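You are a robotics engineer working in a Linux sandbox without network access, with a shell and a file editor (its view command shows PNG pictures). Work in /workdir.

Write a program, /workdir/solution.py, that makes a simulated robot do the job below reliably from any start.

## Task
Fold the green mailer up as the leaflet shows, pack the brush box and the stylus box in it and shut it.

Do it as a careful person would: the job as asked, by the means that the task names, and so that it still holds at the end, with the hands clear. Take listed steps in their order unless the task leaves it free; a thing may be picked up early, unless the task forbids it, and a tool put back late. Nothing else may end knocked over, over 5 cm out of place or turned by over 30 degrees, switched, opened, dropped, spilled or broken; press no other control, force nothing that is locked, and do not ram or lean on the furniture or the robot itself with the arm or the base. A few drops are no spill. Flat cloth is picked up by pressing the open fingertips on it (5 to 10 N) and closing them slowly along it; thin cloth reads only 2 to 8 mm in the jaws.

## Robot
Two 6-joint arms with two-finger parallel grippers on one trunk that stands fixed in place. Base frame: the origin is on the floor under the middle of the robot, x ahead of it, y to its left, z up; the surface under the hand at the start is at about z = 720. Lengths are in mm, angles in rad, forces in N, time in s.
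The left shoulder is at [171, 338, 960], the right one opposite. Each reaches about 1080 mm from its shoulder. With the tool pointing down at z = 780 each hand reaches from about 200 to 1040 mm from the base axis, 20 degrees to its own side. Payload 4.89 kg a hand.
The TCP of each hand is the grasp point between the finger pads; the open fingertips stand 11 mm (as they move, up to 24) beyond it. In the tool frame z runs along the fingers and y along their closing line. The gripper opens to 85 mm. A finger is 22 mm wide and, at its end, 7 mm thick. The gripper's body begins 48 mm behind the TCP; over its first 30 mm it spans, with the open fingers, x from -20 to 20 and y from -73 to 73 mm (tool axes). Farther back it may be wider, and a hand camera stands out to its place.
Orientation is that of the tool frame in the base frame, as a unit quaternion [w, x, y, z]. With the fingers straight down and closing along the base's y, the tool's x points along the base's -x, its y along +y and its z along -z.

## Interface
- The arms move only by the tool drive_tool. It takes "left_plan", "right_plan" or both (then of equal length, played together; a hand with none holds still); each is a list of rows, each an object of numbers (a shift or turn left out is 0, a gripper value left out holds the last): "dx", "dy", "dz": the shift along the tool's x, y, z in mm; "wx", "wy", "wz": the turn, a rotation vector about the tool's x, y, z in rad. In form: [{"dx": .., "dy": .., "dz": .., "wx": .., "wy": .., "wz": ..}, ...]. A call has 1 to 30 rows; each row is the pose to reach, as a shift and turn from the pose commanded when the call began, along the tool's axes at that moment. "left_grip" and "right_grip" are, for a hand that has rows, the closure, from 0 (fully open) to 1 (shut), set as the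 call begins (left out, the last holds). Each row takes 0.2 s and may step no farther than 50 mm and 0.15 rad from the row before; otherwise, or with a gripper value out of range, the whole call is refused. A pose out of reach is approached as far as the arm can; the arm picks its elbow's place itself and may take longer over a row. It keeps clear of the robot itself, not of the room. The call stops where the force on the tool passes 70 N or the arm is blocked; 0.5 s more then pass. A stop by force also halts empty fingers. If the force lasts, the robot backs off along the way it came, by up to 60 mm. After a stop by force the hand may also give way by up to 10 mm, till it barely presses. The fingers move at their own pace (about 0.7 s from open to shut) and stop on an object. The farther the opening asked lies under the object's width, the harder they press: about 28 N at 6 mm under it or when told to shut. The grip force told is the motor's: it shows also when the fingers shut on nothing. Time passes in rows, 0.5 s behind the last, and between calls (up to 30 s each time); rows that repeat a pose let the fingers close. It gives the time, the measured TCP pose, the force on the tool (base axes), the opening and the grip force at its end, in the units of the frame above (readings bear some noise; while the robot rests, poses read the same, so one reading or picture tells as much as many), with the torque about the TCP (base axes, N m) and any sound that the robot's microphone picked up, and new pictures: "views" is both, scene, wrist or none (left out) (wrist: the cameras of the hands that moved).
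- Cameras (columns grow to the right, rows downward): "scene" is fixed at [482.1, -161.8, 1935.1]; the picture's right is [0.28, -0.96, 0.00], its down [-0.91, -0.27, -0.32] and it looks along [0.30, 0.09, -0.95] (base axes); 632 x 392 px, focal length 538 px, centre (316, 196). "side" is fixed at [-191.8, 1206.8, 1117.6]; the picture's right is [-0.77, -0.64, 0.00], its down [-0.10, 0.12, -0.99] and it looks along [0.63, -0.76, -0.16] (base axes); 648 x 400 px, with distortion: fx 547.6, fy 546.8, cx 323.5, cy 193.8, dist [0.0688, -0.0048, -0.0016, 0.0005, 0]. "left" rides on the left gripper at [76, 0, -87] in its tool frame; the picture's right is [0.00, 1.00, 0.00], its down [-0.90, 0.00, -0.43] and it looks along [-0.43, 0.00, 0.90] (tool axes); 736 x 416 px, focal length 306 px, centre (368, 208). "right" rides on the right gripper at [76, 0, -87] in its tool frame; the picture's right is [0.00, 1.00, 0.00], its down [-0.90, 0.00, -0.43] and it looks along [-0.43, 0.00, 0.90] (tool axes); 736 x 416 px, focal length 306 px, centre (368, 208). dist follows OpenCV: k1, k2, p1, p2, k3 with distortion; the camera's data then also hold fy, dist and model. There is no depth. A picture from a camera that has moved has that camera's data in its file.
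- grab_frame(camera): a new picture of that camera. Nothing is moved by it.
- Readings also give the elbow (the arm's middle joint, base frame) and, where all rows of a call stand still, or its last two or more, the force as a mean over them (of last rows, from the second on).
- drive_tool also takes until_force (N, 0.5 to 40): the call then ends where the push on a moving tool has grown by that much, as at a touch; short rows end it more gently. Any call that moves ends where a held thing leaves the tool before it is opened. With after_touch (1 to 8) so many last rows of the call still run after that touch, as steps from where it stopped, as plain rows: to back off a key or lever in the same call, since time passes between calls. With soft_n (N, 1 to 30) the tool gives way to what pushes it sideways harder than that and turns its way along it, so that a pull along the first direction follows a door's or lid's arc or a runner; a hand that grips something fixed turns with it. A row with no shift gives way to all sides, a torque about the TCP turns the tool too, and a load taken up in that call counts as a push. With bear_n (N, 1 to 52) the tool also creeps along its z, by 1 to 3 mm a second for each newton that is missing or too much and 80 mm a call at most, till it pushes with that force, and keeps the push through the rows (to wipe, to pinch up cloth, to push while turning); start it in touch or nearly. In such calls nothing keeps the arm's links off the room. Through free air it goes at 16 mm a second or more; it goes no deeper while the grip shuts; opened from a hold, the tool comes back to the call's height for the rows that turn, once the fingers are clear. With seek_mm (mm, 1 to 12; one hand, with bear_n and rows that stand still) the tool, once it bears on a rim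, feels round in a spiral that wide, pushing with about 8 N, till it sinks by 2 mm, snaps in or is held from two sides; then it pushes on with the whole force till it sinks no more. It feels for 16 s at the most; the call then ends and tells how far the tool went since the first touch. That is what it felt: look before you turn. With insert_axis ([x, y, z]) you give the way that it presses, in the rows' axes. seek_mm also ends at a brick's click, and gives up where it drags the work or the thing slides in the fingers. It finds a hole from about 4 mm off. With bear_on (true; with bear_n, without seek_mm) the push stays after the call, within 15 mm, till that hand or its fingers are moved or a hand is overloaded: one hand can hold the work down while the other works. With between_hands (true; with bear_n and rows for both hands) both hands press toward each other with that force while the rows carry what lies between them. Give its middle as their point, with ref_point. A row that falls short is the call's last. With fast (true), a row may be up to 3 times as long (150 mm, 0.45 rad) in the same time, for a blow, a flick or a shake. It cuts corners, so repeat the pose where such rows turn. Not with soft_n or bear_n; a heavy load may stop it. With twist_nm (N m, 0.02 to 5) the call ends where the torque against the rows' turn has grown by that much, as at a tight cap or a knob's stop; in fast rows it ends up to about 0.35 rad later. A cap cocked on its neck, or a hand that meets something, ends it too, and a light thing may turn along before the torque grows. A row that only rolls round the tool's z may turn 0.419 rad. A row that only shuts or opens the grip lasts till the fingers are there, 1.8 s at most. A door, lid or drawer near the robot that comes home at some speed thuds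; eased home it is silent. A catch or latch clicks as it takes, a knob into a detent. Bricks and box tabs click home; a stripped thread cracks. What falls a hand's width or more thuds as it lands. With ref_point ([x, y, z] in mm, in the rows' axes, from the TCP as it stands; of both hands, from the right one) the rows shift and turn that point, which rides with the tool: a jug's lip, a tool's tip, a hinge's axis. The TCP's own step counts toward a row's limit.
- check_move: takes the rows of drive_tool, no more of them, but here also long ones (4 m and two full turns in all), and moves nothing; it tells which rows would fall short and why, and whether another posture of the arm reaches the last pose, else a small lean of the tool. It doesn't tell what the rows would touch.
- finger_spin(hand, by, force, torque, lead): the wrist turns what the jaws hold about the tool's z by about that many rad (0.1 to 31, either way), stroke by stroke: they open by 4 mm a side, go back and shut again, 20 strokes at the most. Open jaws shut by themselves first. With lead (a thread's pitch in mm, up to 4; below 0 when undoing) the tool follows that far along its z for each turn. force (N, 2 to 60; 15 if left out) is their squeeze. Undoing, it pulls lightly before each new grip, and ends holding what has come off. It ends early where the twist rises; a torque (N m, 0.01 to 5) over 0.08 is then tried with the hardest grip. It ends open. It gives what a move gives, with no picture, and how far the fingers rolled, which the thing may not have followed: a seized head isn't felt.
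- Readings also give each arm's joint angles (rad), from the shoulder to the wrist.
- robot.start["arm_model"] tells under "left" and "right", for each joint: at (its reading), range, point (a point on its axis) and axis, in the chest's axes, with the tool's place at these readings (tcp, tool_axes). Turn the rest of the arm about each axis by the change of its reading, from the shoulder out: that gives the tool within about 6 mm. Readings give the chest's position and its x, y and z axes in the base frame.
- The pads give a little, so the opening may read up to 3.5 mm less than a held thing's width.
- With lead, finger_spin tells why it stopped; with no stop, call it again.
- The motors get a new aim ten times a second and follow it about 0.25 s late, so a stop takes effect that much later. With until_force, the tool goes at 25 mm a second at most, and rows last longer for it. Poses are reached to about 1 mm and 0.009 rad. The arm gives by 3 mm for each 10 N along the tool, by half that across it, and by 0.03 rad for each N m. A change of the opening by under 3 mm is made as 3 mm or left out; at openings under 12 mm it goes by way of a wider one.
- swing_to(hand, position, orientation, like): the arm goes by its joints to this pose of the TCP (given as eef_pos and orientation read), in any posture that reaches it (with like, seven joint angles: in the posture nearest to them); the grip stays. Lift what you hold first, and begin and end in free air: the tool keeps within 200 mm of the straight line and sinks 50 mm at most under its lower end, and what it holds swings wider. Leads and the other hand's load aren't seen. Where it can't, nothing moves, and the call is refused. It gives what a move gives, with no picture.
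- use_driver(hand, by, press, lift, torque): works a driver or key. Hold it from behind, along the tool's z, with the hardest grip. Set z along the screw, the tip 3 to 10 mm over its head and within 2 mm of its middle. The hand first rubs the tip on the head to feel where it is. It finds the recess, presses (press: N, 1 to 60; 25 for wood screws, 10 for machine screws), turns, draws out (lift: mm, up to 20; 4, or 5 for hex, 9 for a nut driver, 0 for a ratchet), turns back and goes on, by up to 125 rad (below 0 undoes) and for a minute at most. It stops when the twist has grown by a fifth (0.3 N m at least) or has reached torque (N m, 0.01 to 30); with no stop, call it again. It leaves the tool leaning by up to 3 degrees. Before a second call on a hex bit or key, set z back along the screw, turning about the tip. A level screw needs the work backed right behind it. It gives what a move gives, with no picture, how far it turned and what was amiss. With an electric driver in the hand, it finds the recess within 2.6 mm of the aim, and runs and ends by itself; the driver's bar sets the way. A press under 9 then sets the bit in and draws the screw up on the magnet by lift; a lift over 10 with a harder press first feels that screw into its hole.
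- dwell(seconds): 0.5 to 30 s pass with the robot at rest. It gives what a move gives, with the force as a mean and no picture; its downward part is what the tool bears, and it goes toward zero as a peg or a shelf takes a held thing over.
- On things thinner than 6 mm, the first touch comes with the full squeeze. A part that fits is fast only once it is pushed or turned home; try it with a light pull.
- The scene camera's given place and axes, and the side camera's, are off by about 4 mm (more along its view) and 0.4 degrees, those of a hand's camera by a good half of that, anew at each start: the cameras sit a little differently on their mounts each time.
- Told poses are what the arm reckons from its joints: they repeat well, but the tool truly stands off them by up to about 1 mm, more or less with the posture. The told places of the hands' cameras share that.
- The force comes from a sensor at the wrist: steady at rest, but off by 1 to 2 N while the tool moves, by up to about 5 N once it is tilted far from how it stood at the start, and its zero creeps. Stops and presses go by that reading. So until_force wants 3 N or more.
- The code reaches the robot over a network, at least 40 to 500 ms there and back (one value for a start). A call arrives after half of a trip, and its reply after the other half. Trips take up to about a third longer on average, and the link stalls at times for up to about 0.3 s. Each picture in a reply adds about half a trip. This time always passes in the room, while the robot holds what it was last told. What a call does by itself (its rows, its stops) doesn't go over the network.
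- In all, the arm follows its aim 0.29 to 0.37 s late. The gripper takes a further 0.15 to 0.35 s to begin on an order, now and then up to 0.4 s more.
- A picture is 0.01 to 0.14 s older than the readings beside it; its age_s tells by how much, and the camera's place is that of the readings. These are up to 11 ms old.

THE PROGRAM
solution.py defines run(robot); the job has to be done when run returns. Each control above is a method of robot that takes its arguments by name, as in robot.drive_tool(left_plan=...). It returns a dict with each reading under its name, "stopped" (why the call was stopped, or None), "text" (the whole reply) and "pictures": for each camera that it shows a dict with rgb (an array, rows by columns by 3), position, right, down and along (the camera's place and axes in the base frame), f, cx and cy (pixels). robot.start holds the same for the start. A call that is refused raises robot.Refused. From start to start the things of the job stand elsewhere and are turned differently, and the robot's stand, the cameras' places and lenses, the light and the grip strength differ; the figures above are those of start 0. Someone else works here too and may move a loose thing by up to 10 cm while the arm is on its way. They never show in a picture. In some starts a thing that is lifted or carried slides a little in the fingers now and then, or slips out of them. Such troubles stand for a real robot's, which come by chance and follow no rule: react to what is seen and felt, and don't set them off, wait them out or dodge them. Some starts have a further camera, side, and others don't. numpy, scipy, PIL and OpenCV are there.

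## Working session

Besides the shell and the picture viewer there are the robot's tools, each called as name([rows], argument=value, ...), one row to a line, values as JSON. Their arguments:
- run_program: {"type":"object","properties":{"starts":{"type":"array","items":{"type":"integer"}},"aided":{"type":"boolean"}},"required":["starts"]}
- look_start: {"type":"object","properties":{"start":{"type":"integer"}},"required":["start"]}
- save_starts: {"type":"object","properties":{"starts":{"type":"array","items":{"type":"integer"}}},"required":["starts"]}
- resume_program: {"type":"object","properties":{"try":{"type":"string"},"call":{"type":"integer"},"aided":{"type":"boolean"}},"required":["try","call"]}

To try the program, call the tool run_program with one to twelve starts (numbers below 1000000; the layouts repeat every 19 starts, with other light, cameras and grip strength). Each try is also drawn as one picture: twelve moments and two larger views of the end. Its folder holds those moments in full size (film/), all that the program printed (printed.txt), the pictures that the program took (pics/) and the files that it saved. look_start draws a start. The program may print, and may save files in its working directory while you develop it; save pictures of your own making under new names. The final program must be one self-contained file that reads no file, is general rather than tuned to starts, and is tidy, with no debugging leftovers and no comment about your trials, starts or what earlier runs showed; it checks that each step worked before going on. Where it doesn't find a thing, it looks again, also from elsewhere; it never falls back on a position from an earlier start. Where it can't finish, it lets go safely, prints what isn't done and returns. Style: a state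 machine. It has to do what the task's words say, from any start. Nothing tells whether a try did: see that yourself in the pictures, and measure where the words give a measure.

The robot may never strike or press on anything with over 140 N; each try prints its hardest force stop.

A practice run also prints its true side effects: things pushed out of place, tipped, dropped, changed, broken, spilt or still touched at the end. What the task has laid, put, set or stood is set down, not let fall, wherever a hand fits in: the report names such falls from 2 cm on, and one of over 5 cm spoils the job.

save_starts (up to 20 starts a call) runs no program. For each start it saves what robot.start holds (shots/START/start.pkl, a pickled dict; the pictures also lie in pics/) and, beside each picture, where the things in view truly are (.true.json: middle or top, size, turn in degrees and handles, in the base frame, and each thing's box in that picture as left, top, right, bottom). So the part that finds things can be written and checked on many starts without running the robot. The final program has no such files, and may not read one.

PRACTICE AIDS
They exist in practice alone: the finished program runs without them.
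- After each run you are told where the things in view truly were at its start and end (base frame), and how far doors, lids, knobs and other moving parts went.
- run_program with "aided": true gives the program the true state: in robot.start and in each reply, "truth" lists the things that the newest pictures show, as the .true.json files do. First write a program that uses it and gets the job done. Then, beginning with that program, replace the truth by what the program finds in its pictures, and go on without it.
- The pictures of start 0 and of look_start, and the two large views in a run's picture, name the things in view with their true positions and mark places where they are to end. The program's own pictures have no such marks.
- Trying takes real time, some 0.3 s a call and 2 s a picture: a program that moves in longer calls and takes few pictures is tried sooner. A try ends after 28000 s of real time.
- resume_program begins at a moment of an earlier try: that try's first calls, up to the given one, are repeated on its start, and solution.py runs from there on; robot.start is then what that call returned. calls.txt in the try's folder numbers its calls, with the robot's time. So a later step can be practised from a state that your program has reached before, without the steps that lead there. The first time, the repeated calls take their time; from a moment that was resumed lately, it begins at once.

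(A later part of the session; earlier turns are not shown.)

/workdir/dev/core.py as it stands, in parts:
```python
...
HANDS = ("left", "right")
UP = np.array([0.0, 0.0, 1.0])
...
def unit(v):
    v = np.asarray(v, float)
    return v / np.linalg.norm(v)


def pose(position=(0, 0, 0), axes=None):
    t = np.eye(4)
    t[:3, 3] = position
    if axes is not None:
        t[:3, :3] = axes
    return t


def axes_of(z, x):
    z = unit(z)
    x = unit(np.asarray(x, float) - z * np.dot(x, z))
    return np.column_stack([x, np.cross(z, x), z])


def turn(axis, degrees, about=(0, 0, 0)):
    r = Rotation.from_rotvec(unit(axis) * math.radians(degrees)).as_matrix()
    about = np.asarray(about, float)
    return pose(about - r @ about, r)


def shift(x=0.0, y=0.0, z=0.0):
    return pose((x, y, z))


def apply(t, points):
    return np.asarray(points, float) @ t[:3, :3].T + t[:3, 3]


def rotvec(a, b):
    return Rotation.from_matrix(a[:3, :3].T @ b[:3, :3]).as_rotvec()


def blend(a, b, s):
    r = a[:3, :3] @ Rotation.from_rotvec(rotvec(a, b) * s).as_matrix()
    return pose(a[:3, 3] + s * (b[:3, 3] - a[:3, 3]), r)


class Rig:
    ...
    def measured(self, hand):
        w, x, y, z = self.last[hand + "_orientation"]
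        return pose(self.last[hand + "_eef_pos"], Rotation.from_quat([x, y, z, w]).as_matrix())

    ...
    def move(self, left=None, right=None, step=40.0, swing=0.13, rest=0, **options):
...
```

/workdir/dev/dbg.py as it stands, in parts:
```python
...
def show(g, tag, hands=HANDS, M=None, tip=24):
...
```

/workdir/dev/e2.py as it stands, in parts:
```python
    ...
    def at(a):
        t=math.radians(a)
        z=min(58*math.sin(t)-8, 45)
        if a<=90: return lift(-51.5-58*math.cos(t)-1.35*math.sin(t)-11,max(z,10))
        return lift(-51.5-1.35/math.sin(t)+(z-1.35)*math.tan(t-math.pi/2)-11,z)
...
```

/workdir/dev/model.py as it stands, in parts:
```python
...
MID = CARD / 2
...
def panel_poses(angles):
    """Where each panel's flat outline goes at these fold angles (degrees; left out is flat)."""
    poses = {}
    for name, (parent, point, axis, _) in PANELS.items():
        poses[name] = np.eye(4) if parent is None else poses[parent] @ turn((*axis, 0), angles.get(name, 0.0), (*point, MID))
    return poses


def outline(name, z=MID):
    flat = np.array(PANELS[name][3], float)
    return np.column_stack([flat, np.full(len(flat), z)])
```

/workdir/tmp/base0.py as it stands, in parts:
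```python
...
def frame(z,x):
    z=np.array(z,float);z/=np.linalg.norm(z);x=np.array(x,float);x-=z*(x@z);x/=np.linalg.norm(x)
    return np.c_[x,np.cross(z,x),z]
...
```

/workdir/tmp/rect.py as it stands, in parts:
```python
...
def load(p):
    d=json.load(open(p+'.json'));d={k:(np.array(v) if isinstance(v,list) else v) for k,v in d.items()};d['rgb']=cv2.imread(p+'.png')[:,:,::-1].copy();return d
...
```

View /workdir/tmp/a.png

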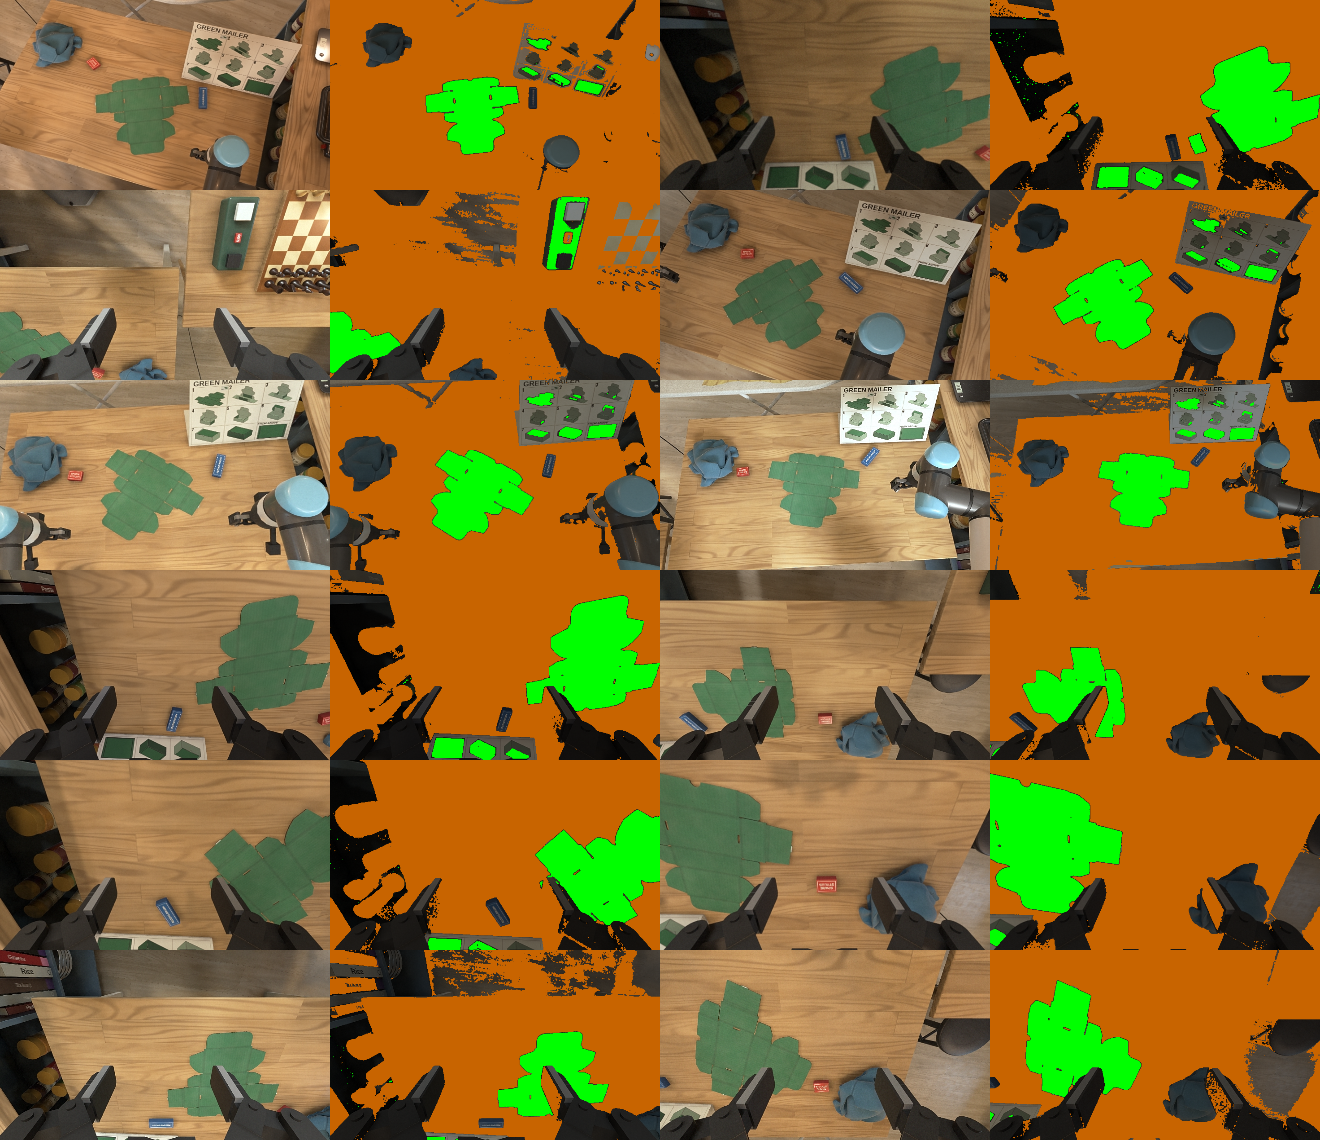

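```bash
cd /workdir; cat > dev/see.py <<'E'


# ---------------------------------------------------------------- seeing

def project(view, points):
    d = np.asarray(points, float) - view["position"]
    depth = np.maximum(d @ view["along"], 1.0)
    return np.stack([view["cx"] - 0.5 + view["f"] * (d @ view["right"]) / depth,
                     view["cy"] - 0.5 + view["f"] * (d @ view["down"]) / depth], -1)


def sample(image, pixels):
    """The image at a table of pixel places; not a number outside of it."""
    return cv2.remap(image.astype(np.float32), pixels.astype(np.float32), None, cv2.INTER_LINEAR, borderValue=(np.nan,) * 4)


def greenness(rgb):
    """About 1 on the green card, 0 on wood and on the card's cut edges."""
    r, g, b = np.moveaxis(cv2.GaussianBlur(rgb.astype(np.float32), (0, 0), 0.7), -1, 0)
    total = r + g + b + 20
    hue = (g - r) / total
    card = (hue > 0.04) & ((g - b) / total > 0.04)
    wood = (hue < -0.035) & ((r - b) / total > 0.11)
    high = np.median(hue[card]) if card.sum() > 200 else 0.15
    low = np.median(hue[wood]) if wood.sum() > 200 else -0.12
    level = np.clip((hue - low) / (high - low), 0, 1.1)
    return np.where((g - b) / total < 0.015, np.minimum(level, 0.4), level)


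def edge_samples(spacing=5.0):
    """Points along every panel's outline: panel, place, outward normal, whether the card is cut there."""
    rows = []
    for index, name in enumerate(PANELS):
        flat = np.array(PANELS[name][3], float)
        others = [np.array(p[3], np.float32) for n, p in PANELS.items() if n != name]
        sense = np.sign(cv2.contourArea(flat.astype(np.float32), True))
        for a, b in zip(flat, np.roll(flat, -1, 0)):
            length = np.linalg.norm(b - a)
            normal = sense * np.array([b[1] - a[1], a[0] - b[0]]) / length
            count = max(1, round(length / spacing))
            for s in (np.arange(count) + 0.5) / count:
                p = a + s * (b - a)
                cut = all(cv2.pointPolygonTest(o, tuple(p + 0.7 * normal), False) < 0 for o in others)
                rows.append([index, *p, *normal, cut])
    rows = np.array(rows)
    return rows[:, 0].astype(int), rows[:, 1:3], rows[:, 3:5], rows[:, 5] > 0


def panel_masks():
    masks = []
    for name in PANELS:
        mask = np.zeros((1200, 1200), np.uint8)
        cv2.fillPoly(mask, [np.round(outline(name)[:, :2] * 2 + 600).astype(np.int32)], 1)
        masks.append(mask > 0)
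    return masks


EDGE_PANEL, EDGE_POINT, EDGE_NORMAL, EDGE_CUT = edge_samples()
PANEL_MASKS = panel_masks()


def floor_pose(state):
    return shift(state["x"], state["y"], state["z"]) @ turn(UP, state["yaw"])


def placed_panels(state):
    floor = floor_pose(state)
    return np.array([floor @ t for t in panel_poses(state).values()])


def first_hit(panels, eye, points, skip=None):
    """How far before each point (mm) the line of sight first meets a panel; -inf where it meets none."""
    rays = points - eye
    length = np.linalg.norm(rays, axis=1)
    ahead = np.full(len(points), -np.inf)
    for index, (t, mask) in enumerate(zip(panels, PANEL_MASKS)):
        origin, way = (eye - t[:3, 3]) @ t[:3, :3], rays @ t[:3, :3]
        s = (MID - origin[2]) / np.where(abs(way[:, 2]) < 1e-6, 1e-6, way[:, 2])
        cell = np.clip((origin[:2] + s[:, None] * way[:, :2]) * 2 + 600.5, 0, 1199).astype(int)
        hit = mask[cell[:, 1], cell[:, 0]] & (s > 0)
        if skip is not None:
            hit &= skip != index
        ahead = np.where(hit, np.maximum(ahead, (1 - s) * length), ahead)
    return ahead


def corrected(view, state):
    """The view with its camera's mounting error, as far as the state knows it, taken out."""
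    error = np.array([state.get((view["camera"], i), 0.0) for i in range(6)])
    axes = np.column_stack([view["right"], view["down"], view["along"]])
    turned = axes @ Rotation.from_rotvec(np.radians(error[3:])).as_matrix()
    return dict(view, position=view["position"] + axes @ error[:3], right=turned[:, 0], down=turned[:, 1], along=turned[:, 2])


def edge_places(panels, chosen, faces):
    t = panels[EDGE_PANEL[chosen]]
    return np.einsum("nij,nj->ni", t[:, :3, :3], np.column_stack([EDGE_POINT[chosen], faces])) + t[:, :3, 3]


def match_edges(view, state, reach):
    """Pairs the model's edges that should show in a view with the nearest drop of green, within reach mm."""
    view, panels = corrected(view, state), placed_panels(state)
    t, eye = panels[EDGE_PANEL], view["position"]
    faces = np.where(np.einsum("ni,ni->n", eye - t[:, :3, 3], t[:, :3, 2]) > MID, CARD, 0.0)
    points = edge_places(panels, slice(None), faces)
    outward = np.einsum("nij,nj->ni", t[:, :3, :2], EDGE_NORMAL)
    pixels = project(view, points)
    along = project(view, points + np.cross(t[:, :3, 2], outward)) - pixels
    out = project(view, points + outward) - pixels
    normals = along[:, ::-1] * (1, -1) / (np.linalg.norm(along, axis=1, keepdims=True) + 1e-9)
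    normals *= np.sign(np.einsum("ni,ni->n", normals, out))[:, None]
    scale = view["f"] / np.maximum((points - eye) @ view["along"], 1.0)
    beyond = points + (normals[:, :1] * view["right"] + normals[:, 1:] * view["down"]) * (1.5 + 2 / scale[:, None])
    rim = np.einsum("ni,ni->n", project(view, edge_places(panels, slice(None), CARD - faces)) - pixels, normals)
    shows = (first_hit(panels, eye, beyond) == -np.inf) | (EDGE_CUT & (rim > 1.6))
    shows &= first_hit(panels, eye, points - outward, EDGE_PANEL) < 2.0
    shows &= first_hit(panels, eye, beyond, EDGE_PANEL) < 3.0
    shows &= np.einsum("ni,ni->n", out, normals) > 0.12 * scale
    shows &= np.isfinite(sample(view["green"], pixels[None])[0])
    chosen = np.flatnonzero(shows)
    if not len(chosen):
        return None
    pixels, normals, scale = pixels[chosen], normals[chosen], scale[chosen]
    limit = np.maximum(reach * scale, 2.0)
    steps = np.arange(-math.ceil(min(limit.max(), 40)) - 2, math.ceil(min(limit.max(), 40)) + 2.1, 0.5)
    profile = sample(view["green"], pixels[:, None] + steps[None, :, None] * normals[:, None])
    drop = np.nan_to_num(profile[:, :-4] - profile[:, 4:]) * (np.nan_to_num(np.fmax(profile[:, :-4], np.roll(profile, 2, 1)[:, :-4])) > 0.7)
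    steps = steps[2:-2]
    best = np.argmax(drop * np.clip(1.3 - 0.6 * (steps / limit[:, None]) ** 2, 0, 1) * (abs(steps) <= limit[:, None]), 1)
    near = np.clip(best[:, None] + np.arange(-2, 3), 0, len(steps) - 1)
    weights = np.maximum(np.take_along_axis(drop, near, 1), 1e-3) ** 3
    offset = (steps[near] * weights).sum(1) / weights.sum(1)
    found = weights[:, 2] > 0.16 ** 3
    return dict(expected=chosen, chosen=chosen[found], faces=faces[chosen][found], normals=normals[found],
                pixels=(pixels + offset[:, None] * normals)[found], scale=scale[found])


def fit(views, state, free, reaches=(10, 6, 4, 2.5, 2, 2)):
    """Moves the free values (name -> how far each may be off) till the model's edges lie on those seen.

    Returns the new state and, for each panel, how many of its edge points should show and how many agree."""
    state, names = dict(state), list(free)
    start = np.array([state.get(n, 0.0) for n in names])
    spread = np.array([free[n] for n in names], float)

    def misses(values, pairs):
        trial = {**state, **dict(zip(names, values))}
        panels = placed_panels(trial)
        return np.concatenate([np.einsum("ni,ni->n", project(corrected(v, trial), edge_places(panels, m["chosen"], m["faces"])) - m["pixels"], m["normals"])
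                               for v, m in pairs] + [np.zeros(0)])

    values = start.copy()
    for reach in reaches:
        pairs = [(v, m) for v in views if (m := match_edges(v, state, reach))]
        scale = np.concatenate([m["scale"] for _, m in pairs] + [np.zeros(0)])
        miss = misses(values, pairs)
        slopes = np.column_stack([(misses(values + 0.05 * e, pairs) - miss) / 0.05 for e in np.eye(len(names))])
        change = np.zeros(len(names))
        for _ in range(4):
            weight = 0.3 / (1 + ((miss + slopes @ change) / np.maximum(0.3 * reach * scale, 0.7)) ** 2)
            change = -np.linalg.solve(slopes.T @ (slopes * weight[:, None]) + np.diag(spread ** -2),
                                      slopes.T @ (miss * weight) + (values - start) * spread ** -2)
        values += change
        state.update(zip(names, map(float, values)))
    agree = abs(misses(values, pairs)) < np.maximum(1.5 * scale, 1.0)
    expected = np.bincount(np.concatenate([EDGE_PANEL[m["expected"]] for _, m in pairs] + [np.zeros(0, int)]), minlength=len(PANELS))
    agreed = np.bincount(np.concatenate([EDGE_PANEL[m["chosen"]] for _, m in pairs] + [np.zeros(0, int)])[agree], minlength=len(PANELS))
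    return state, dict(zip(PANELS, zip(expected.tolist(), agreed.tolist())))


def agreement(tally, names=PANELS):
    return sum(tally[n][1] for n in names) / max(sum(tally[n][0] for n in names), 1)


def search_blank(views, table):
    """The flat blank's rough pose, by trying every turn of its shape on a plan of the table."""
    cell, x0, y0 = 5.0, 250.0, -650.0
    x, y = np.meshgrid(np.arange(x0, 1350, cell), np.arange(y0, 650, cell))
    plane = np.stack([x, y, np.full_like(x, table + CARD)], -1)
    plan = np.clip(sum(np.nan_to_num(np.clip(4 * (sample(v["green"], project(v, plane)) - 0.5), -1, 1)) for v in views), -1, 1)
    best = (-1, None)
    for yaw in range(-180, 180, 4):
        shape = np.zeros((121, 121), np.uint8)
        for name in PANELS:
            cv2.fillPoly(shape, [np.round((apply(turn(UP, yaw), outline(name))[:, :2] / cell + 60) * 16).astype(np.int32)], 1, shift=4)
        pattern = 2.0 * shape - cv2.dilate(shape, np.ones((9, 9), np.uint8))
        score = cv2.filter2D(plan, -1, pattern.astype(np.float32), borderType=cv2.BORDER_CONSTANT) / abs(pattern).sum()
        row, column = np.unravel_index(score.argmax(), score.shape)
        if score[row, column] > best[0]:
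            best = (float(score[row, column]), dict(x=x0 + cell * column, y=y0 + cell * row, z=table, yaw=float(yaw)))
    return best
E
cat > dev/arm.py <<'E'


# ---------------------------------------------------------------- the arms

def tip_length(gap):
    """How far the fingertips stand beyond the TCP."""
    return 24.2 - 0.92 * (57.15 - math.sqrt(57.15 ** 2 - (gap / 2 - 5) ** 2))


def gripper_parts(gap):
    """The gripper as the corners of convex parts, in the tool frame."""
    tip, pad = tip_length(gap), gap / 2
    knuckle = (63 + 10 * gap / 85, -66 - 24 * gap / 85)

    def block(x, corners, x0=0.0):
        return np.array([(x0 + s * x, y, z) for s in (-1, 1) for y, z in corners], float)

    def drum(radius, near, far):
        return np.array([(radius * math.cos(a), radius * math.sin(a), z) for a in np.arange(16) * math.pi / 8 for z in (near, far)])

    finger = [block(11, [(pad, tip), (pad + 6.5, tip), (pad + 6.5, tip - 38), (pad, tip - 38)]),
              block(8.5, [(pad + 6, tip - 7.5), (pad + 12.5, tip - 7.5), (pad + 13, tip - 40), (pad + 6, tip - 40)]),
              block(13.5, [(pad + 1, tip - 38), (pad + 14, tip - 38), (pad + 30, tip - 53), (pad + 25, tip - 62), (pad + 1, tip - 52)]),
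              block(7, [(pad + 18, tip - 50), (pad + 30, tip - 50), knuckle, (40, -95), (25, -80)]),
              block(20, [(pad + 2, tip - 44), (pad + 14, tip - 48), (20, -90), (6, -85)])]
    return finger + [p * (1, -1, 1) for p in finger] + [
        block(16, [(-28, -49), (28, -49), (43, -85), (38, -106), (-38, -106), (-43, -85)]),
        drum(38, -103, -200), drum(52, -195, -295),
        block(12, [(-18, -84), (18, -84), (18, -124), (-18, -124)], -47),
        block(19, [(-16, -85), (16, -85), (16, -118), (-16, -118)], 82),
        block(17, [(-8, -103), (8, -103), (8, -128), (-8, -128)], 52)]


class Arm:
    """One arm's kinematics."""

    def __init__(self, model, chest):
        self.at, self.range = np.array(model["at"]), np.array(model["range"])
        self.joints = [i for i, axis in enumerate(model["axis"]) if any(axis)]
        self.axes, self.points = np.array(model["axis"]), np.array(model["point"]) + chest
        self.tool = pose(np.array(model["tcp"]) + chest, np.array(model["tool_axes"]).T)

    def forward(self, q):
        t, axes, points = np.eye(4), [], []
        for i in self.joints:
            axes.append(t[:3, :3] @ self.axes[i])
            points.append(apply(t, self.points[i]))
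            t = t @ turn(self.axes[i], math.degrees(q[i] - self.at[i]), self.points[i])
        return t @ self.tool, np.array(axes), np.array(points)

    def inverse(self, goal, q):
        """The joint angles for a pose, reached from q without a change of posture; None where there are none."""
        q = np.array(q, float)
        for _ in range(40):
            t, axes, points = self.forward(q)
            miss = np.r_[(goal[:3, 3] - t[:3, 3]) / 300, t[:3, :3] @ rotvec(t, goal)]
            if np.linalg.norm(miss) < 2e-3:
                return q
            slopes = np.vstack([np.cross(axes, t[:3, 3] - points).T / 300, axes.T])
            change = np.linalg.solve(slopes.T @ slopes + 1e-3 * np.eye(6), slopes.T @ miss)
            q[self.joints] += change * min(1.0, 0.4 / abs(change).max())
            q = np.clip(q, *self.range.T)
        return None
E
cat > tmp/t1.py <<'E'
import sys,pickle,json,time;sys.path.insert(0,'tmp')
exec(''.join(open(f'dev/{n}.py').read() for n in('core','model','see','arm')))
for s in range(19):
    d=pickle.load(open(f'shots/{s}/start.pkl','rb'));t0=time.time()
    V={c:dict(p,camera=c,green=greenness(p['rgb'])) for c,p in d['pictures'].items() if c!='side'}
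    sc,st=search_blank([V['scene']],720.)
    st,tl=fit([V['scene']],st,dict(x=20,y=20,yaw=10))
    m=[t for t in json.load(open(f'shots/{s}/pics/000_scene.true.json'))['things'] if t['name']=='green mailer'][0]
    e=lambda st:np.round([st['x']-m['centre'][0],st['y']-m['centre'][1],st['yaw']-m['yaw']],1)
    o=f"{s} {sc:.2f} {e(st)} {agreement(tl):.2f}"
    for h in HANDS:
        s2,t2=fit([V[h]],st,dict(x=20,y=20,yaw=10),(15,10,6,4,3,3));o+=f" | {e(s2)} {agreement(t2):.2f} n{sum(v[0] for v in t2.values())}"
    print(o,round(time.time()-t0,1))
E
python3 tmp/t1.py
```

```text
0 0.91 [-4.9  1.4  0.2] 0.90 | [ 6.5 -8.   0.3] 0.39 n197 | [-0.6 -4.3  0.4] 0.60 n320 0.5
1 0.89 [-5.4 -1.6 -0.3] 0.72 | [1.4 3.8 0.4] 0.38 n207 | [ 0.5 -2.1  0.1] 0.91 n212 0.5
2 0.92 [ 5.4 -4.6 -0. ] 0.94 | [3.9 2.9 0.4] 0.48 n328 | [-0.6 -1.6  0.1] 0.47 n339 0.5
3 0.92 [-0.9 -1.9  0.4] 0.97 | [-0.9  2.1  0.4] 0.44 n324 | [ 1.3 -1.5  0.1] 0.81 n325 0.5
4 0.89 [-2.2 10.6 -0.5] 0.66 | [ 0.6  1.  -0.6] 0.35 n322 | [-2.2 -0.1 -0.4] 0.72 n265 0.5
5 0.91 [  11.5    6.  -359.7] 0.95 | [  -2.     1.6 -359.8] 0.62 n325 | [   1.4   -3.4 -359.9] 0.75 n328 0.5
6 0.91 [-0.3 -0.2 -0.6] 0.82 | [ 4.   0.3 -0.2] 0.74 n326 | [ 0.3 -4.6 -0.4] 0.63 n320 0.5
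7 0.89 [-0.2 -6.7 -0.1] 0.66 | [-2.7  4.  -0.4] 0.58 n325 | [ 2.8 -0.3 -0.6] 0.74 n290 0.6
8 0.91 [-5.3 -0.4  0.2] 0.69 | [-1.3 -4.5  0.1] 0.60 n276 | [ 2.7 -2.4  0.1] 0.54 n262 0.5
9 0.89 [0.7 3.6 0.3] 0.80 | [ 0.8 -0.9  0.3] 0.60 n241 | [0.4 1.6 0.5] 0.82 n325 0.5
10 0.90 [ 0.4  3.9 -0.4] 0.63 | [ 1.4 -4.6 -0.6] 0.80 n325 | [ 0.7 -0.8 -0.2] 0.76 n322 0.5
11 0.91 [ 8.6 -2.9 -0.5] 0.90 | [ 0.4 -1.3 -0.6] 0.87 n325 | [-1.3  2.  -0.4] 0.81 n263 0.5
12 0.89 [-8.7  4.1 -0.3] 0.72 | [-2.5 -4.2 -0.1] 0.75 n330 | [1.5 2.1 0.5] 0.30 n203 0.5
13 0.88 [-5.5  3.  -0. ] 0.45 | [ 0.1  4.1 -0.4] 0.52 n331 | [ 2.4 -2.6 -0.6] 0.71 n326 0.5
14 0.92 [-2.7 -0.4  0.2] 0.94 | [1.4 1.5 0.2] 0.47 n326 | [6.8 4.4 0.3] 0.48 n130 0.5
15 0.89 [ 5.7 -8.3 -0.3] 0.42 | [-0.6  4.9 -0.1] 0.65 n331 | [ 2.  -2.4  0.1] 0.39 n301 0.5
16 0.90 [-5.8  6.2 -0.5] 0.70 | [ 0.5 -0.3 -0.3] 0.93 n260 | [-5.1 -6.9 -1.3] 0.36 n101 0.5
17 0.73 [-2.1 -3.3  0.9] 0.66 | [ 2.2 -2.   0.7] 0.72 n298 | [-0.3  2.7  0.6] 0.69 n325 0.5
18 0.91 [-4.   3.1 -0.2] 0.84 | [-4.   3.1 -0.2] 0.00 n3 | [ 3.  -5.5 -0.4] 0.50 n324 0.5
```

```bash
cd /workdir; cat > dev/hand.py <<'E'


# ---------------------------------------------------------------- hand poses

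OUTWARD = {"left": 90.0, "right": -90.0}
SOFTNESS = np.array([0.17, 0.17, 0.37])


def heading(degrees):
    return np.array([math.cos(math.radians(degrees)), math.sin(math.radians(degrees)), 0.0])


def bearing(v):
    return math.degrees(math.atan2(v[1], v[0]))


def wrap(degrees, middle=0.0):
    return (degrees - middle + 180) % 360 - 180 + middle


def stance(camera, lean=0.0, toward=0.0):
    """Fingers down with the camera on that bearing, then the hand leaned over toward a bearing."""
    return turn(heading(toward + 90), lean)[:3, :3] @ axes_of(-UP, heading(camera))


def tip_at(point, axes, gap=0.0, spot=(0.0, 0.0)):
    """The tool pose that has a spot (tool x, y) of the fingertips' end plane at a point."""
    return pose(np.asarray(point, float) - axes @ (*spot, tip_length(gap)), axes)


def tip_of(t, gap=0.0):
    return apply(t, (0, 0, tip_length(gap)))


def standing(x, y, height, axes):
    """Shut fingers over a place, their lowest corner at that height."""
    return tip_at((x, y, height + 11 * abs(axes[2, 0]) + 6.5 * abs(axes[2, 1])), axes)


def pressed(t, newtons):
    """The command that bears straight down with that force, from a pose that just touches."""
    return shift(*(t[:3, :3] @ (SOFTNESS * (t[:3, :3].T @ -UP)) * newtons)) @ t


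def raised(t, height):
    return shift(z=height) @ t


def passage(hand, a, b):
    """Poses from a to b that roll the wrist the way round that its joint allows."""
    def split(t):
        tilt = np.cross(-UP, t[:3, 2])
        tilt *= math.acos(np.clip(-t[2, 2], -1, 1)) / max(np.linalg.norm(tilt), 1e-9)
        camera = bearing(Rotation.from_rotvec(-tilt).apply(t[:3, 0]))
        return np.r_[tip_of(t), tilt, wrap(camera, OUTWARD[hand] * 1.65)]

    ends = split(a), split(b)
    way = []
    for s in np.linspace(0, 1, 2 + int(abs(ends[1][6] - ends[0][6]) // 45))[1:]:
        v = ends[0] + s * (ends[1] - ends[0])
        way.append(tip_at(v[:3], Rotation.from_rotvec(v[3:6]).as_matrix() @ stance(v[6])))
    return way
E
cat > dev/job.py <<'E'


# ---------------------------------------------------------------- the job

TABLE = 720.0
WORK_PLACE, WORK_YAW, TURNING_PLACE = (680.0, -20.0), -55.0, (715.0, -20.0)
CAGE_RANGE = 70.0


class Trouble(Exception):
    pass


class Job(Rig):
    def __init__(self, robot, model):
        super().__init__(robot)
        chest = np.array(robot.start["chest position"])
        self.arms = {h: Arm(model[h], chest) for h in HANDS}
        self.box = dict(x=0.0, y=0.0, z=TABLE, yaw=0.0)
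        self.level = {h: None for h in HANDS}

    def floor(self, hand=None):
        """The mailer's frame, at the height at which this hand feels the table."""
        return floor_pose(dict(self.box, z=self.level.get(hand) or self.box["z"]))

    def views(self, *cameras):
        found = []
        for camera in cameras:
            picture = (self.last.get("pictures") or {}).get(camera) or self.robot.grab_frame(camera=camera)["pictures"][camera]
            found.append(dict(picture, camera=camera, green=greenness(picture["rgb"])))
        return found

    def travel(self, left=None, right=None, **options):
        """Moves through free air by the given poses."""
        ways = {}
        for hand, goals in zip(HANDS, (left, right)):
            if goals is not None:
                goals = [self.aim[hand]] + ([goals] if isinstance(goals, np.ndarray) else list(goals))
                ways[hand] = [passage(hand, a, b) for a, b in zip(goals, goals[1:])]
        for legs in zip(*ways.values()):
            count = max(map(len, legs))
            for leg in legs:
                leg += [leg[-1]] * (count - len(leg))
        return self.move(**{h: sum(legs, []) for h, legs in ways.items()}, step=45, swing=0.14, **options)

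    def reaches(self, hand, t):
        q = self.arms[hand].inverse(t, self.last[hand + "_joint angles"])
        return q is not None and q[3] > 0.3

    def within_reach(self, hand, build):
        """build(lean, toward) with the least lean toward the shoulder that brings the pose within reach."""
        for lean in range(0, 50, 4):
            t = build(lean, bearing(self.arms[hand].points[0] - build(0, 0)[:3, 3]))
            if self.reaches(hand, t):
                return t
        raise Trouble("a place is out of the %s hand's reach" % hand)

    def touch_table(self, hand):
        """Lowers shut fingers till they touch, and notes the table's height."""
        self.move(**{hand: raised(self.aim[hand], -16)}, step=1.5, until_force=3)
        if not self.last["stopped"]:
            raise Trouble("the table was not felt")
        t = self.measured(hand)
        self.level[hand] = tip_of(t)[2] - 11 * abs(t[2, 0]) - 6.5 * abs(t[2, 1])

    # ------------------------------------------------------------ the flat blank

    def cage_pose(self, hand, frame, corner, play, height):
        sx, sy = corner
        x, y, _ = apply(frame, (sx * (144 + play), sy * (59.3 + play), 0))
        camera = bearing(sx * frame[:3, 0])
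        return self.within_reach(hand, lambda lean, toward: standing(x, y, (self.level[hand] or TABLE) + height, stance(camera, lean, toward)))

    def cage_plan(self, rest):
        """The opposite corners to push the blank by, and how far they let it turn."""
        options = []
        for corner in ((1, 1), (1, -1), (-1, 1), (-1, -1)):
            off = wrap(self.box["yaw"] + bearing((corner[0] * 144, corner[1] * 59.3)) - 90)
            if abs(off) <= CAGE_RANGE:
                swing = float(np.clip(rest, -CAGE_RANGE - off, CAGE_RANGE - off))
                last = swing == rest
                options.append((abs(swing) - 0.01 * last * max(abs(off), abs(off + swing)), corner, swing))
        _, corner, swing = max(options)
        return {"left": corner, "right": (-corner[0], -corner[1])}, swing

    def fit_blank(self, views, slack=15.0, reaches=(15, 10, 6, 4, 2.5, 2), cameras=()):
        free = dict(x=slack, y=slack, yaw=slack / 2)
        free.update({(c, i): 1.5 if i < 3 else 0.2 for c in cameras for i in range(6)})
        self.box, tally = fit(views, self.box, free, reaches)
        return agreement(tally)

    def shift_blank(self):
        rest = wrap(WORK_YAW - self.box["yaw"])
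        corners, swing = self.cage_plan(rest)
        self.travel(**{h: [raised(self.aim[h], max(0, 830 - tip_of(self.aim[h])[2])), self.cage_pose(h, self.floor(), corners[h], 8, 110)] for h in HANDS},
                    left_grip=1, right_grip=1, rest=1, views="wrist")
        print("hover", self.fit_blank(self.views(*HANDS)), self.box)
        frame = self.floor()
        self.move(**{h: self.cage_pose(h, frame, corners[h], 8, 8 if self.level[h] is None else 4) for h in HANDS})
        for hand in HANDS:
            if self.level[hand] is None:
                self.touch_table(hand)
        yaw, place = self.box["yaw"], np.array([self.box["x"], self.box["y"]])
        middle = np.array(TURNING_PLACE)
        frames = [shift(*(place + s * (middle - place))) @ turn(UP, yaw) for s in np.linspace(0, 1, 5)]
        frames += [shift(*middle) @ turn(UP, yaw + s * swing) for s in np.linspace(0, 1, 2 + int(abs(swing) // 6))[1:]]
        if swing == rest:
            frames.append(shift(*WORK_PLACE) @ turn(UP, WORK_YAW))
        self.move(**{h: [self.cage_pose(h, frame, corners[h], play, -0.3) for play in (8, 1.5)] for h in HANDS}, step=4)
        show(self, "caged")
        self.move(**{h: [self.cage_pose(h, f, corners[h], 1.5, -0.3) for f in frames] for h in HANDS}, step=16, rest=1)
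        show(self, "moved")
        self.box.update(x=frames[-1][0, 3], y=frames[-1][1, 3], yaw=wrap(yaw + swing))
        self.move(**{h: [self.cage_pose(h, frames[-1], corners[h], *p) for p in ((4, 3), (8, 110))] for h in HANDS})
        return swing == rest

    def calibrate(self):
        views = []
        for left, right in (((-60, 150, 100), (60, -110, -80)), ((-140, 20, 180), (140, 20, 0)), ((-100, -70, 250), (110, 130, 60))):
            self.travel(**{h: self.floor() @ tip_at((x, y, 120), stance(c)) for h, (x, y, c) in zip(HANDS, (left, right))}, rest=2, views="wrist")
            show(self, "cal")
            views += self.views(*HANDS)
        self.box["z"] = float(np.mean(list(self.level.values())))
        print("cal", self.fit_blank(views, cameras=HANDS, reaches=(10, 6, 4, 3, 2, 2, 1.5)), self.box)
E
cat > dev/e3.py <<'E'
def run(robot):
    g = Job(robot, robot.start["arm_model"])
    v = g.views("scene")
    _, g.box = search_blank(v, TABLE)
    g.fit_blank(v)
    while not g.shift_blank(): pass
    g.calibrate()
    print(g.level)
E
cat > dev/mk.sh <<'E'
#!/bin/sh
cd /workdir/dev; cat core.py model.py see.py arm.py hand.py job.py dbg.py $1 > ../solution.py; python3 -m py_compile ../solution.py
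E
chmod +x dev/mk.sh
cat > dev/fake.py <<'E'
# kinematic stand-in for the robot: records every row, checks reach and clearances
import pickle,sys
from scipy.spatial import ConvexHull,cKDTree
_pts={}
def gripper_points(gap):
    k=round(gap)
    if k not in _pts:
        P=[];N=[]
        for i,part in enumerate(gripper_parts(gap)):
            H=ConvexHull(part);sp=2.5 if i<10 and i%5<3 else 6
            for a,b,c in part[H.simplices]:
                n=int(max(np.linalg.norm(a-b),np.linalg.norm(a-c),np.linalg.norm(b-c))/sp)+1
                u,v=np.meshgrid(np.arange(n+1)/n,np.arange(n+1)/n);m=u+v<=1+1e-9
                q=a+u[m,None]*(b-a)+v[m,None]*(c-a);P.append(q);N+=[i]*len(q)
        P=np.vstack(P);_,ix=np.unique(np.round(P/2),axis=0,return_index=True);_pts[k]=(P[ix],np.array(N)[ix])
    return _pts[k]
PART=['pad','back','foll','link','inlink']*2+['palm','body','wrist','block','cam','brk']
PD=[cv2.distanceTransform((~m).astype('u1'),cv2.DIST_L2,5)/2 for m in PANEL_MASKS]
def clear(T,gap,angles,lim=8):
    """T in the mailer frame; returns {panel:(distance,part)}"""
    P,N=gripper_points(gap);P=apply(T,P);out={}
    i=P[:,2].argmin()
    if P[i,2]<lim:out['table']=(P[i,2],PART[N[i]])
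    for (n,t),D in zip(panel_poses(angles).items(),PD):
        q=(P-t[:3,3])@t[:3,:3];c=np.clip(q[:,:2]*2+600.5,0,1199).astype(int)
        d=np.hypot(D[c[:,1],c[:,0]],np.maximum(abs(q[:,2]-MID)-MID,0));i=d.argmin()
        if d[i]<lim:
            parts=sorted({PART[j] for j in N[d<max(d[i]+0.5,1.5)]});out[n]=(d[i],'+'.join(parts))
    return out
def hh(Ta,ga,Tb,gb):
    A,NA=gripper_points(ga);B,NB=gripper_points(gb);d,j=cKDTree(apply(Tb,B)).query(apply(Ta,A[::2]));i=d.argmin();return d[i],PART[NA[::2][i]]+'/'+PART[NB[j[i]]]
S0=pickle.load(open('/workdir/shots/7/start.pkl','rb'))
ARMS={h:Arm(S0['arm_model'][h],np.array(S0['chest position'])) for h in HANDS}
WORK=shift(*WORK_PLACE,720)@turn(UP,WORK_YAW)
def ik(h,T):
    q=np.array(S0[h+'_joint angles']);a=ARMS[h].forward(q)[0];prev=a
    for w in passage(h,a,WORK@T):
        for s in(.5,1):
            q2=ARMS[h].inverse(blend(prev,w,s),q)
            if q2 is not None:q=q2
        prev=w
    return q2
def report(tag,angles,L=None,R=None,gl=0,gr=0,lim=8):
    s=tag+':'
    for h,T,g in(('left',L,gl),('right',R,gr)):
        if T is None:continue
        q=ik(h,T);s+=f" {h[0].upper()}["+('NOIK' if q is None else f"e{q[3]:.2f} w{q[4]:.1f} {q[5]:.1f} {q[6]:.1f}")+'] '+' '.join(f"{n}:{d:.0f}({p})" for n,(d,p) in clear(T,g,angles,lim).items())
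    if L is not None and R is not None:s+=' HH %.0f %s'%hh(L,gl,R,gr)
    print(s)
def draw(angles,hands,az,el,size=330,scale=0.9,c=(0,20,90),tag=''):
    v=heading(az)*math.cos(math.radians(el))+UP*math.sin(math.radians(el));r=heading(az+90);u=np.cross(v,r)
    polys=[]
    for n,t in panel_poses(angles).items():
        polys.append((apply(t,outline(n)),np.array([60,160,60])*(0.5+0.5*abs(t[:3,2]@unit([.3,.5,.8])))))
    for (T,g),col in zip(hands,((200,120,60),(60,120,200))):
        if T is None:continue
        for part in gripper_parts(g):
            H=ConvexHull(part)
            for s,e in zip(H.simplices,H.equations):polys.append((apply(T,part[s]),np.array(col)*(0.5+0.5*abs(T[:3,:3]@e[:3]@unit([.3,.5,.8])))))
    im=np.full((size,size,3),235,'u1');Z=np.full((size,size),-1e9);gx,gy=np.meshgrid(np.arange(size),np.arange(size))
    for P,col in polys:
        P=P-c;q=np.c_[size/2+scale*P@r,size/2-scale*P@u];m=np.zeros((size,size),'u1');cv2.fillPoly(m,[np.round(q).astype('i4')],1);m=m>0
        if not m.any():continue
        k=np.linalg.lstsq(np.c_[q,np.ones(len(q))],P@v,rcond=None)[0];z=np.clip(k[0]*gx[m]+k[1]*gy[m]+k[2],(P@v).min(),(P@v).max());w=z>Z[m]
        iy,ix=gy[m][w],gx[m][w];Z[iy,ix]=z[w];im[iy,ix]=col
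    cv2.putText(im,tag,(3,14),0,.5,(0,0,0));return im
def sheet(ims,cols,f='/workdir/tmp/a.png'):
    ims=list(ims)
    while len(ims)%cols:ims.append(ims[0]*0)
    cv2.imwrite(f,np.vstack([np.hstack(ims[i:i+cols]) for i in range(0,len(ims),cols)]))
E
cat > dev/ld.py <<'E'
import os
exec(''.join(open(f'/workdir/dev/{n}.py').read() for n in('core','model','see','arm','hand','job','dbg','fake')))
E
cat > tmp/t2.py <<'E'
exec(open('/workdir/dev/ld.py').read())
for l,r in (((-60, 150, 100), (60, -110, -80)), ((-140, 20, 180), (140, 20, 0)), ((-100, -70, 250), (110, 130, 60))):
    report('cal',{},*[tip_at((x,y,120),stance(c)) for x,y,c in(l,r)])
E
python3 tmp/t2.py; dev/mk.sh e3.py
```

```text
cal: L[e1.20 w2.0 1.6 -2.1]  R[e1.70 w2.2 1.6 -0.5]  HH 163 block/block
cal: L[e1.69 w2.2 1.6 -0.7]  R[e1.18 w2.0 1.6 -2.0]  HH 162 block/block
cal: L[e1.67 w2.2 1.6 0.7]  R[e0.59 w1.7 1.6 -2.9]  HH 168 block/block
```

```bash
cd /workdir; sed -i 's/(110, 130, 60))/(110, 130, 40))/' dev/job.py; dev/mk.sh e3.py
```

```text
(no output)
```

run_program(starts=[7,3], aided=true)

```text
start 7: the program ran to its end; ended at 50 s after 16 calls; force stops 0; side effects: none; picture: runs/009_start7/film.png
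truly, at the start (base frame, mm): green mailer middle [826.0, -2.0, 721.0], turned 91.0 degrees; brush box middle [947.0, -244.0, 729.0], turned 63.0 degrees; green mailer inside top [822.0, -2.0, 723.0], turned 91.0 degrees; stylus box middle [931.0, 276.0, 729.0], turned -68.0 degrees; green mailer left lid wing middle [667.0, -102.0, 721.0], turned to 0.0 degrees (shut 90.0, open 0.0); green mailer left inner wall middle [828.0, -183.0, 721.0], turned to -0.0 degrees (shut 90.0, open 0.0); green mailer left back ear middle [748.0, -110.0, 721.0], turned to 0.0 degrees (shut 90.0, open 0.0); green mailer left wall top middle [827.0, -152.0, 721.0], turned to -0.0 degrees (shut 90.0, open 0.0); green mailer left outer wall middle [827.0, -119.0, 721.0], turned to -0.0 degrees (shut 90.0, open 0.0); green mailer right lid wing middle [665.0, 94.0, 721.0], turned to 0.0 degrees (shut 90.0, open 0.0); green mailer right inner wall middle [823.0, 180.0, 721.0], turned to -0.0 degrees (shut 90.0, open 0.0); green mailer lid middle [666.0, -4.0, 721.0], turned to -0.0 degrees (shut 90.0, open 0.0); green mailer right back ear middle [745.0, 105.0, 721.0], turned to 0.0 degrees (shut 90.0, open 0.0); green mailer tuck flap middle [591.0, -5.0, 721.0], turned to -0.0 degrees (shut 90.0, open 0.0); green mailer right wall top middle [824.0, 148.0, 721.0], turned to -0.0 degrees (shut 90.0, open 0.0); green mailer back wall middle [745.0, -3.0, 721.0], turned to -0.0 degrees (shut 90.0, open 0.0)
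truly, at the end (base frame, mm): green mailer middle [685.0, -15.0, 722.0], turned -53.0 degrees; brush box middle [947.0, -244.0, 729.0], turned 63.0 degrees; green mailer inside top [689.0, -13.0, 723.0], turned -53.0 degrees; stylus box middle [931.0, 276.0, 729.0], turned -68.0 degrees; green mailer left front ear middle [558.0, 23.0, 722.0], turned to 0.0 degrees (shut 90.0, open 0.0); green mailer right back ear middle [813.0, -54.0, 722.0], turned to 0.2 degrees (shut 90.0, open 0.0); green mailer right lid wing middle [872.0, 2.0, 722.0], turned to 0.0 degrees (shut 90.0, open 0.0); green mailer left outer wall middle [615.0, 78.0, 722.0], turned to -0.0 degrees (shut 90.0, open 0.0); green mailer left wall top middle [595.0, 104.0, 722.0], turned to 0.0 degrees (shut 90.0, open 0.0); green mailer front wall middle [621.0, -64.0, 722.0], turned to -0.0 degrees (shut 90.0, open 0.0); green mailer left inner wall middle [576.0, 129.0, 722.0], turned to 0.0 degrees (shut 90.0, open 0.0); green mailer right outer wall middle [756.0, -109.0, 722.0], turned to -0.0 degrees (shut 90.0, open 0.0); green mailer back wall middle [750.0, 33.0, 722.0], turned to -0.0 degrees (shut 90.0, open 0.0); green mailer lid middle [813.0, 80.0, 721.0], turned to 0.0 degrees (shut 90.0, open 0.0); green mailer right wall top middle [776.0, -135.0, 722.0], turned to 0.1 degrees (shut 90.0, open 0.0); green mailer right inner wall middle [795.0, -160.0, 722.0], turned to 0.0 degrees (shut 90.0, open 0.0)
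truly, parts that move: green mailer left lid wing turns from 90 (shut) to 0 (open) degrees: 0 at the start, 0 to 0 on the way, 0 at the end; green mailer left inner wall turns from 90 (shut) to 0 (open) degrees: -0 at the start, -0 to -0 on the way, 0 at the end; green mailer left back ear turns from 90 (shut) to 0 (open) degrees: 0 at the start, 0 to 0.1 on the way, 0.1 at the end; green mailer left wall top turns from 90 (shut) to 0 (open) degrees: -0 at the start, -0 to -0 on the way, 0 at the end; green mailer left outer wall turns from 90 (shut) to 0 (open) degrees: -0 at the start, -0 to -0 on the way, -0 at the end; green mailer right lid wing turns from 90 (shut) to 0 (open) degrees: 0 at the start, 0 to 0 on the way, 0 at the end; green mailer right inner wall turns from 90 (shut) to 0 (open) degrees: -0 at the start, -0 to -0 on the way, 0 at the end; green mailer lid turns from 90 (shut) to 0 (open) degrees: -0 at the start, -0 to -0 on the way, 0 at the end
hover 0.5477386934673367 {'x': 826.6915912624996, 'y': -0.26960495231205284, 'z': 720.0, 'yaw': 90.18180833904773}
[14] caged: L p[765.  145.5 719.8] f[-1.  -0.7  1.2] g0.0 R p[ 887.6 -145.8  719. ] f[-0.3 -0.1 -0.1] g0.0
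[23] moved: L p[863.2  33.4 719.8] f[-0.3  0.1  0.5] g0.0 R p[565.9 -73.3 719.4] f[ 0.8 -2.3  3.1] g0.0
hover 0.4832 {'x': 709.2332361770511, 'y': -18.29669563358712, 'z': 720.0, 'yaw': -2.924792186575285}
[35] caged: L p[566.5  50.1 719.7] f[-1.   0.7  2.5] g0.0 R p[851.4 -87.1 719. ] f[ 0.7 -0.6 -0.1] g0.0
[39] moved: L p[646.6 134.8 719.8] f[ 0.7 -0.1  0.1] g0.0 R p[ 713.6 -174.6  719.1] f[ 2.2 -0.2  2.4] g0.0
[44] cal: L p[767.9 115.4 839.8] f[-0.5  0.  -0.4] g0.0 R p[ 624.4 -131.8  840.1] f[ 0.8  0.2 -0.2] g0.0
      M[685, -15, 722] yaw-53 t0 F=-0 B=-0 lfe=0 rfe=0 lbe=0 lo=-0 ro=-0 rt=0 lid=0 tuck=0 lw=0 rw=0
[47] cal: L p[615.2 105.9 839.8] f[ 0.4 -0.6 -0.2] g0.0 R p[ 776.7 -123.7  840.2] f[ 0.  -0.1 -0.1] g0.0
      M[685, -15, 722] yaw-53 t0 B=-0 lfe=0 rfe=0 lbe=0 rbe=0 lo=-0 ro=-0 lt=0 rt=0 li=0 ri=0 lw=0
[50] cal: L p[565.4  21.1 840. ] f[ 0.2 -0.5  0. ] g0.0 R p[849.3 -35.  840. ] f[ 0.1 -0.1 -0.1] g0.0
      M[685, -15, 722] yaw-53 t0 F=-0 B=-0 lfe=0 rbe=0 lo=-0 ro=-0 lt=0 rt=0 li=0 ri=0 lid=0 rw=0
cal 0.6350762527233116 {'x': 685.4862578271486, 'y': -16.230726206025818, 'z': 719.3300561234905, 'yaw': -53.32965788178791, ('left', 0): -1.0716477614943503, ('left', 1): 1.4801905773745654, ('left', 2): 0.9887168999821563, ('left', 3): 0.006442579906732443, ('left', 4): -0.23626624877194546, ('left', 5): 0.1288094819870497, ('right', 0): 0.9211636623880454, ('right', 1): -2.5646943976234726, ('right', 2): -1.4797459255153467, ('right', 3): -0.08954939963259087, ('right', 4): -0.13216789568779036, ('right', 5): -0.06322762828200622}
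{'left': np.float64(719.7768891414953), 'right': np.float64(718.8832231054857)}

start 3: the program crashed; ended at 23 s after 8 calls; force stops 0; side effects: none; picture: runs/009_start3/film.png
truly, at the start (base frame, mm): green mailer middle [872.0, -28.0, 721.0], turned 100.0 degrees; brush box middle [1020.0, -311.0, 729.0], turned 168.0 degrees; green mailer inside top [868.0, -29.0, 723.0], turned 100.0 degrees; stylus box middle [1010.0, 267.0, 729.0], turned -70.0 degrees; green mailer left lid wing middle [732.0, -153.0, 721.0], turned to 0.0 degrees (shut 90.0, open 0.0); green mailer left back ear middle [813.0, -148.0, 721.0], turned to 0.0 degrees (shut 90.0, open 0.0); green mailer right lid wing middle [697.0, 40.0, 721.0], turned to 0.0 degrees (shut 90.0, open 0.0); green mailer left inner wall middle [904.0, -207.0, 721.0], turned to -0.0 degrees (shut 90.0, open 0.0); green mailer right inner wall middle [840.0, 150.0, 721.0], turned to -0.0 degrees (shut 90.0, open 0.0); green mailer left wall top middle [898.0, -176.0, 721.0], turned to -0.0 degrees (shut 90.0, open 0.0); green mailer right back ear middle [775.0, 63.0, 721.0], turned to 0.0 degrees (shut 90.0, open 0.0); green mailer tuck flap middle [641.0, -70.0, 721.0], turned to -0.0 degrees (shut 90.0, open 0.0); green mailer left outer wall middle [892.0, -144.0, 721.0], turned to -0.0 degrees (shut 90.0, open 0.0); green mailer right wall top middle [845.0, 119.0, 721.0], turned to -0.0 degrees (shut 90.0, open 0.0); green mailer lid middle [715.0, -56.0, 721.0], turned to -0.0 degrees (shut 90.0, open 0.0); green mailer right outer wall middle [851.0, 87.0, 721.0], turned to -0.0 degrees (shut 90.0, open 0.0)
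truly, at the end (base frame, mm): green mailer middle [712.0, -7.0, 722.0], turned 11.0 degrees; brush box middle [1020.0, -311.0, 729.0], turned 168.0 degrees; green mailer inside top [712.0, -4.0, 723.0], turned 11.0 degrees; stylus box middle [1010.0, 267.0, 729.0], turned -70.0 degrees; green mailer right wall top middle [860.0, 21.0, 722.0], turned to -0.0 degrees (shut 90.0, open 0.0); green mailer right inner wall middle [891.0, 27.0, 722.0], turned to 0.0 degrees (shut 90.0, open 0.0); green mailer left wall top middle [565.0, -36.0, 722.0], turned to 0.0 degrees (shut 90.0, open 0.0); green mailer left inner wall middle [534.0, -41.0, 722.0], turned to 0.0 degrees (shut 90.0, open 0.0); green mailer right outer wall middle [828.0, 15.0, 722.0], turned to -0.0 degrees (shut 90.0, open 0.0); green mailer left outer wall middle [597.0, -30.0, 722.0], turned to -0.0 degrees (shut 90.0, open 0.0); green mailer left front ear middle [622.0, -105.0, 722.0], turned to 0.0 degrees (shut 90.0, open 0.0); green mailer right back ear middle [803.0, 90.0, 722.0], turned to 0.2 degrees (shut 90.0, open 0.0); green mailer right front ear middle [833.0, -65.0, 722.0], turned to 0.0 degrees (shut 90.0, open 0.0); green mailer left back ear middle [592.0, 50.0, 722.0], turned to 0.0 degrees (shut 90.0, open 0.0); green mailer right lid wing middle [779.0, 168.0, 722.0], turned to 0.0 degrees (shut 90.0, open 0.0); green mailer front wall middle [727.0, -86.0, 722.0], turned to 0.0 degrees (shut 90.0, open 0.0)
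truly, parts that move: green mailer left lid wing turns from 90 (shut) to 0 (open) degrees: 0 at the start, 0 to 0 on the way, 0 at the end; green mailer left back ear turns from 90 (shut) to 0 (open) degrees: 0 at the start, 0 to 0 on the way, 0 at the end; green mailer right lid wing turns from 90 (shut) to 0 (open) degrees: 0 at the start, 0 to 0 on the way, 0 at the end; green mailer left inner wall turns from 90 (shut) to 0 (open) degrees: -0 at the start, -0 to -0 on the way, 0 at the end; green mailer right inner wall turns from 90 (shut) to 0 (open) degrees: -0 at the start, -0 to -0 on the way, 0 at the end; green mailer left wall top turns from 90 (shut) to 0 (open) degrees: -0 at the start, -0 to -0 on the way, 0 at the end; green mailer right back ear turns from 90 (shut) to 0 (open) degrees: 0 at the start, 0 to 0.2 on the way, 0.2 at the end; green mailer tuck flap turns from 90 (shut) to 0 (open) degrees: -0 at the start, -0 to -0 on the way, -0 at the end
hover 0.576171875 {'x': 872.0455796761222, 'y': -28.196367716003174, 'z': 720.0, 'yaw': 100.21824808110813}
[13] caged: L p[786.1 104.4 720. ] f[-0.6 -0.2  0.7] g0.0 R p[ 957.8 -160.9  720.4] f[ 0.5 -0.8  2.1] g0.0
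[21] moved: L p[862.9  34.9 722.8] f[-2.6  3.2  8.6] g0.0 R p[567.4 -74.2 722.9] f[ 0.7 -2.2  7.9] g0.0
Traceback (most recent call last):
  File "solution.py", line 636, in run
    while not g.shift_blank(): pass
              ~~~~~~~~~~~~~^^
  File "solution.py", line 569, in shift_blank
    self.travel(**{h: [raised(self.aim[h], max(0, 830 - tip_of(self.aim[h])[2])), self.cage_pose(h, self.floor(), corners[h], 8, 110)] for h in HANDS},
                                                                                  ~~~~~~~~~~~~~~^^^^^^^^^^^^^^^^^^^^^^^^^^^^^^^^^^^^^
  File "solution.py", line 546, in cage_pose
    return self.within_reach(hand, lambda lean, toward: standing(x, y, (self.level[hand] or TABLE) + height, stance(camera, lean, toward)))
           ~~~~~~~~~~~~~~~~~^^^^^^^^^^^^^^^^^^^^^^^^^^^^^^^^^^^^^^^^^^^^^^^^^^^^^^^^^^^^^^^^^^^^^^^^^^^^^^^^^^^^^^^^^^^^^^^^^^^^^^^^^^^^^^^
  File "solution.py", line 530, in within_reach
    raise Trouble("a place is out of the %s hand's reach" % hand)
<run_path>.Trouble: a place is out of the right hand's reach
```

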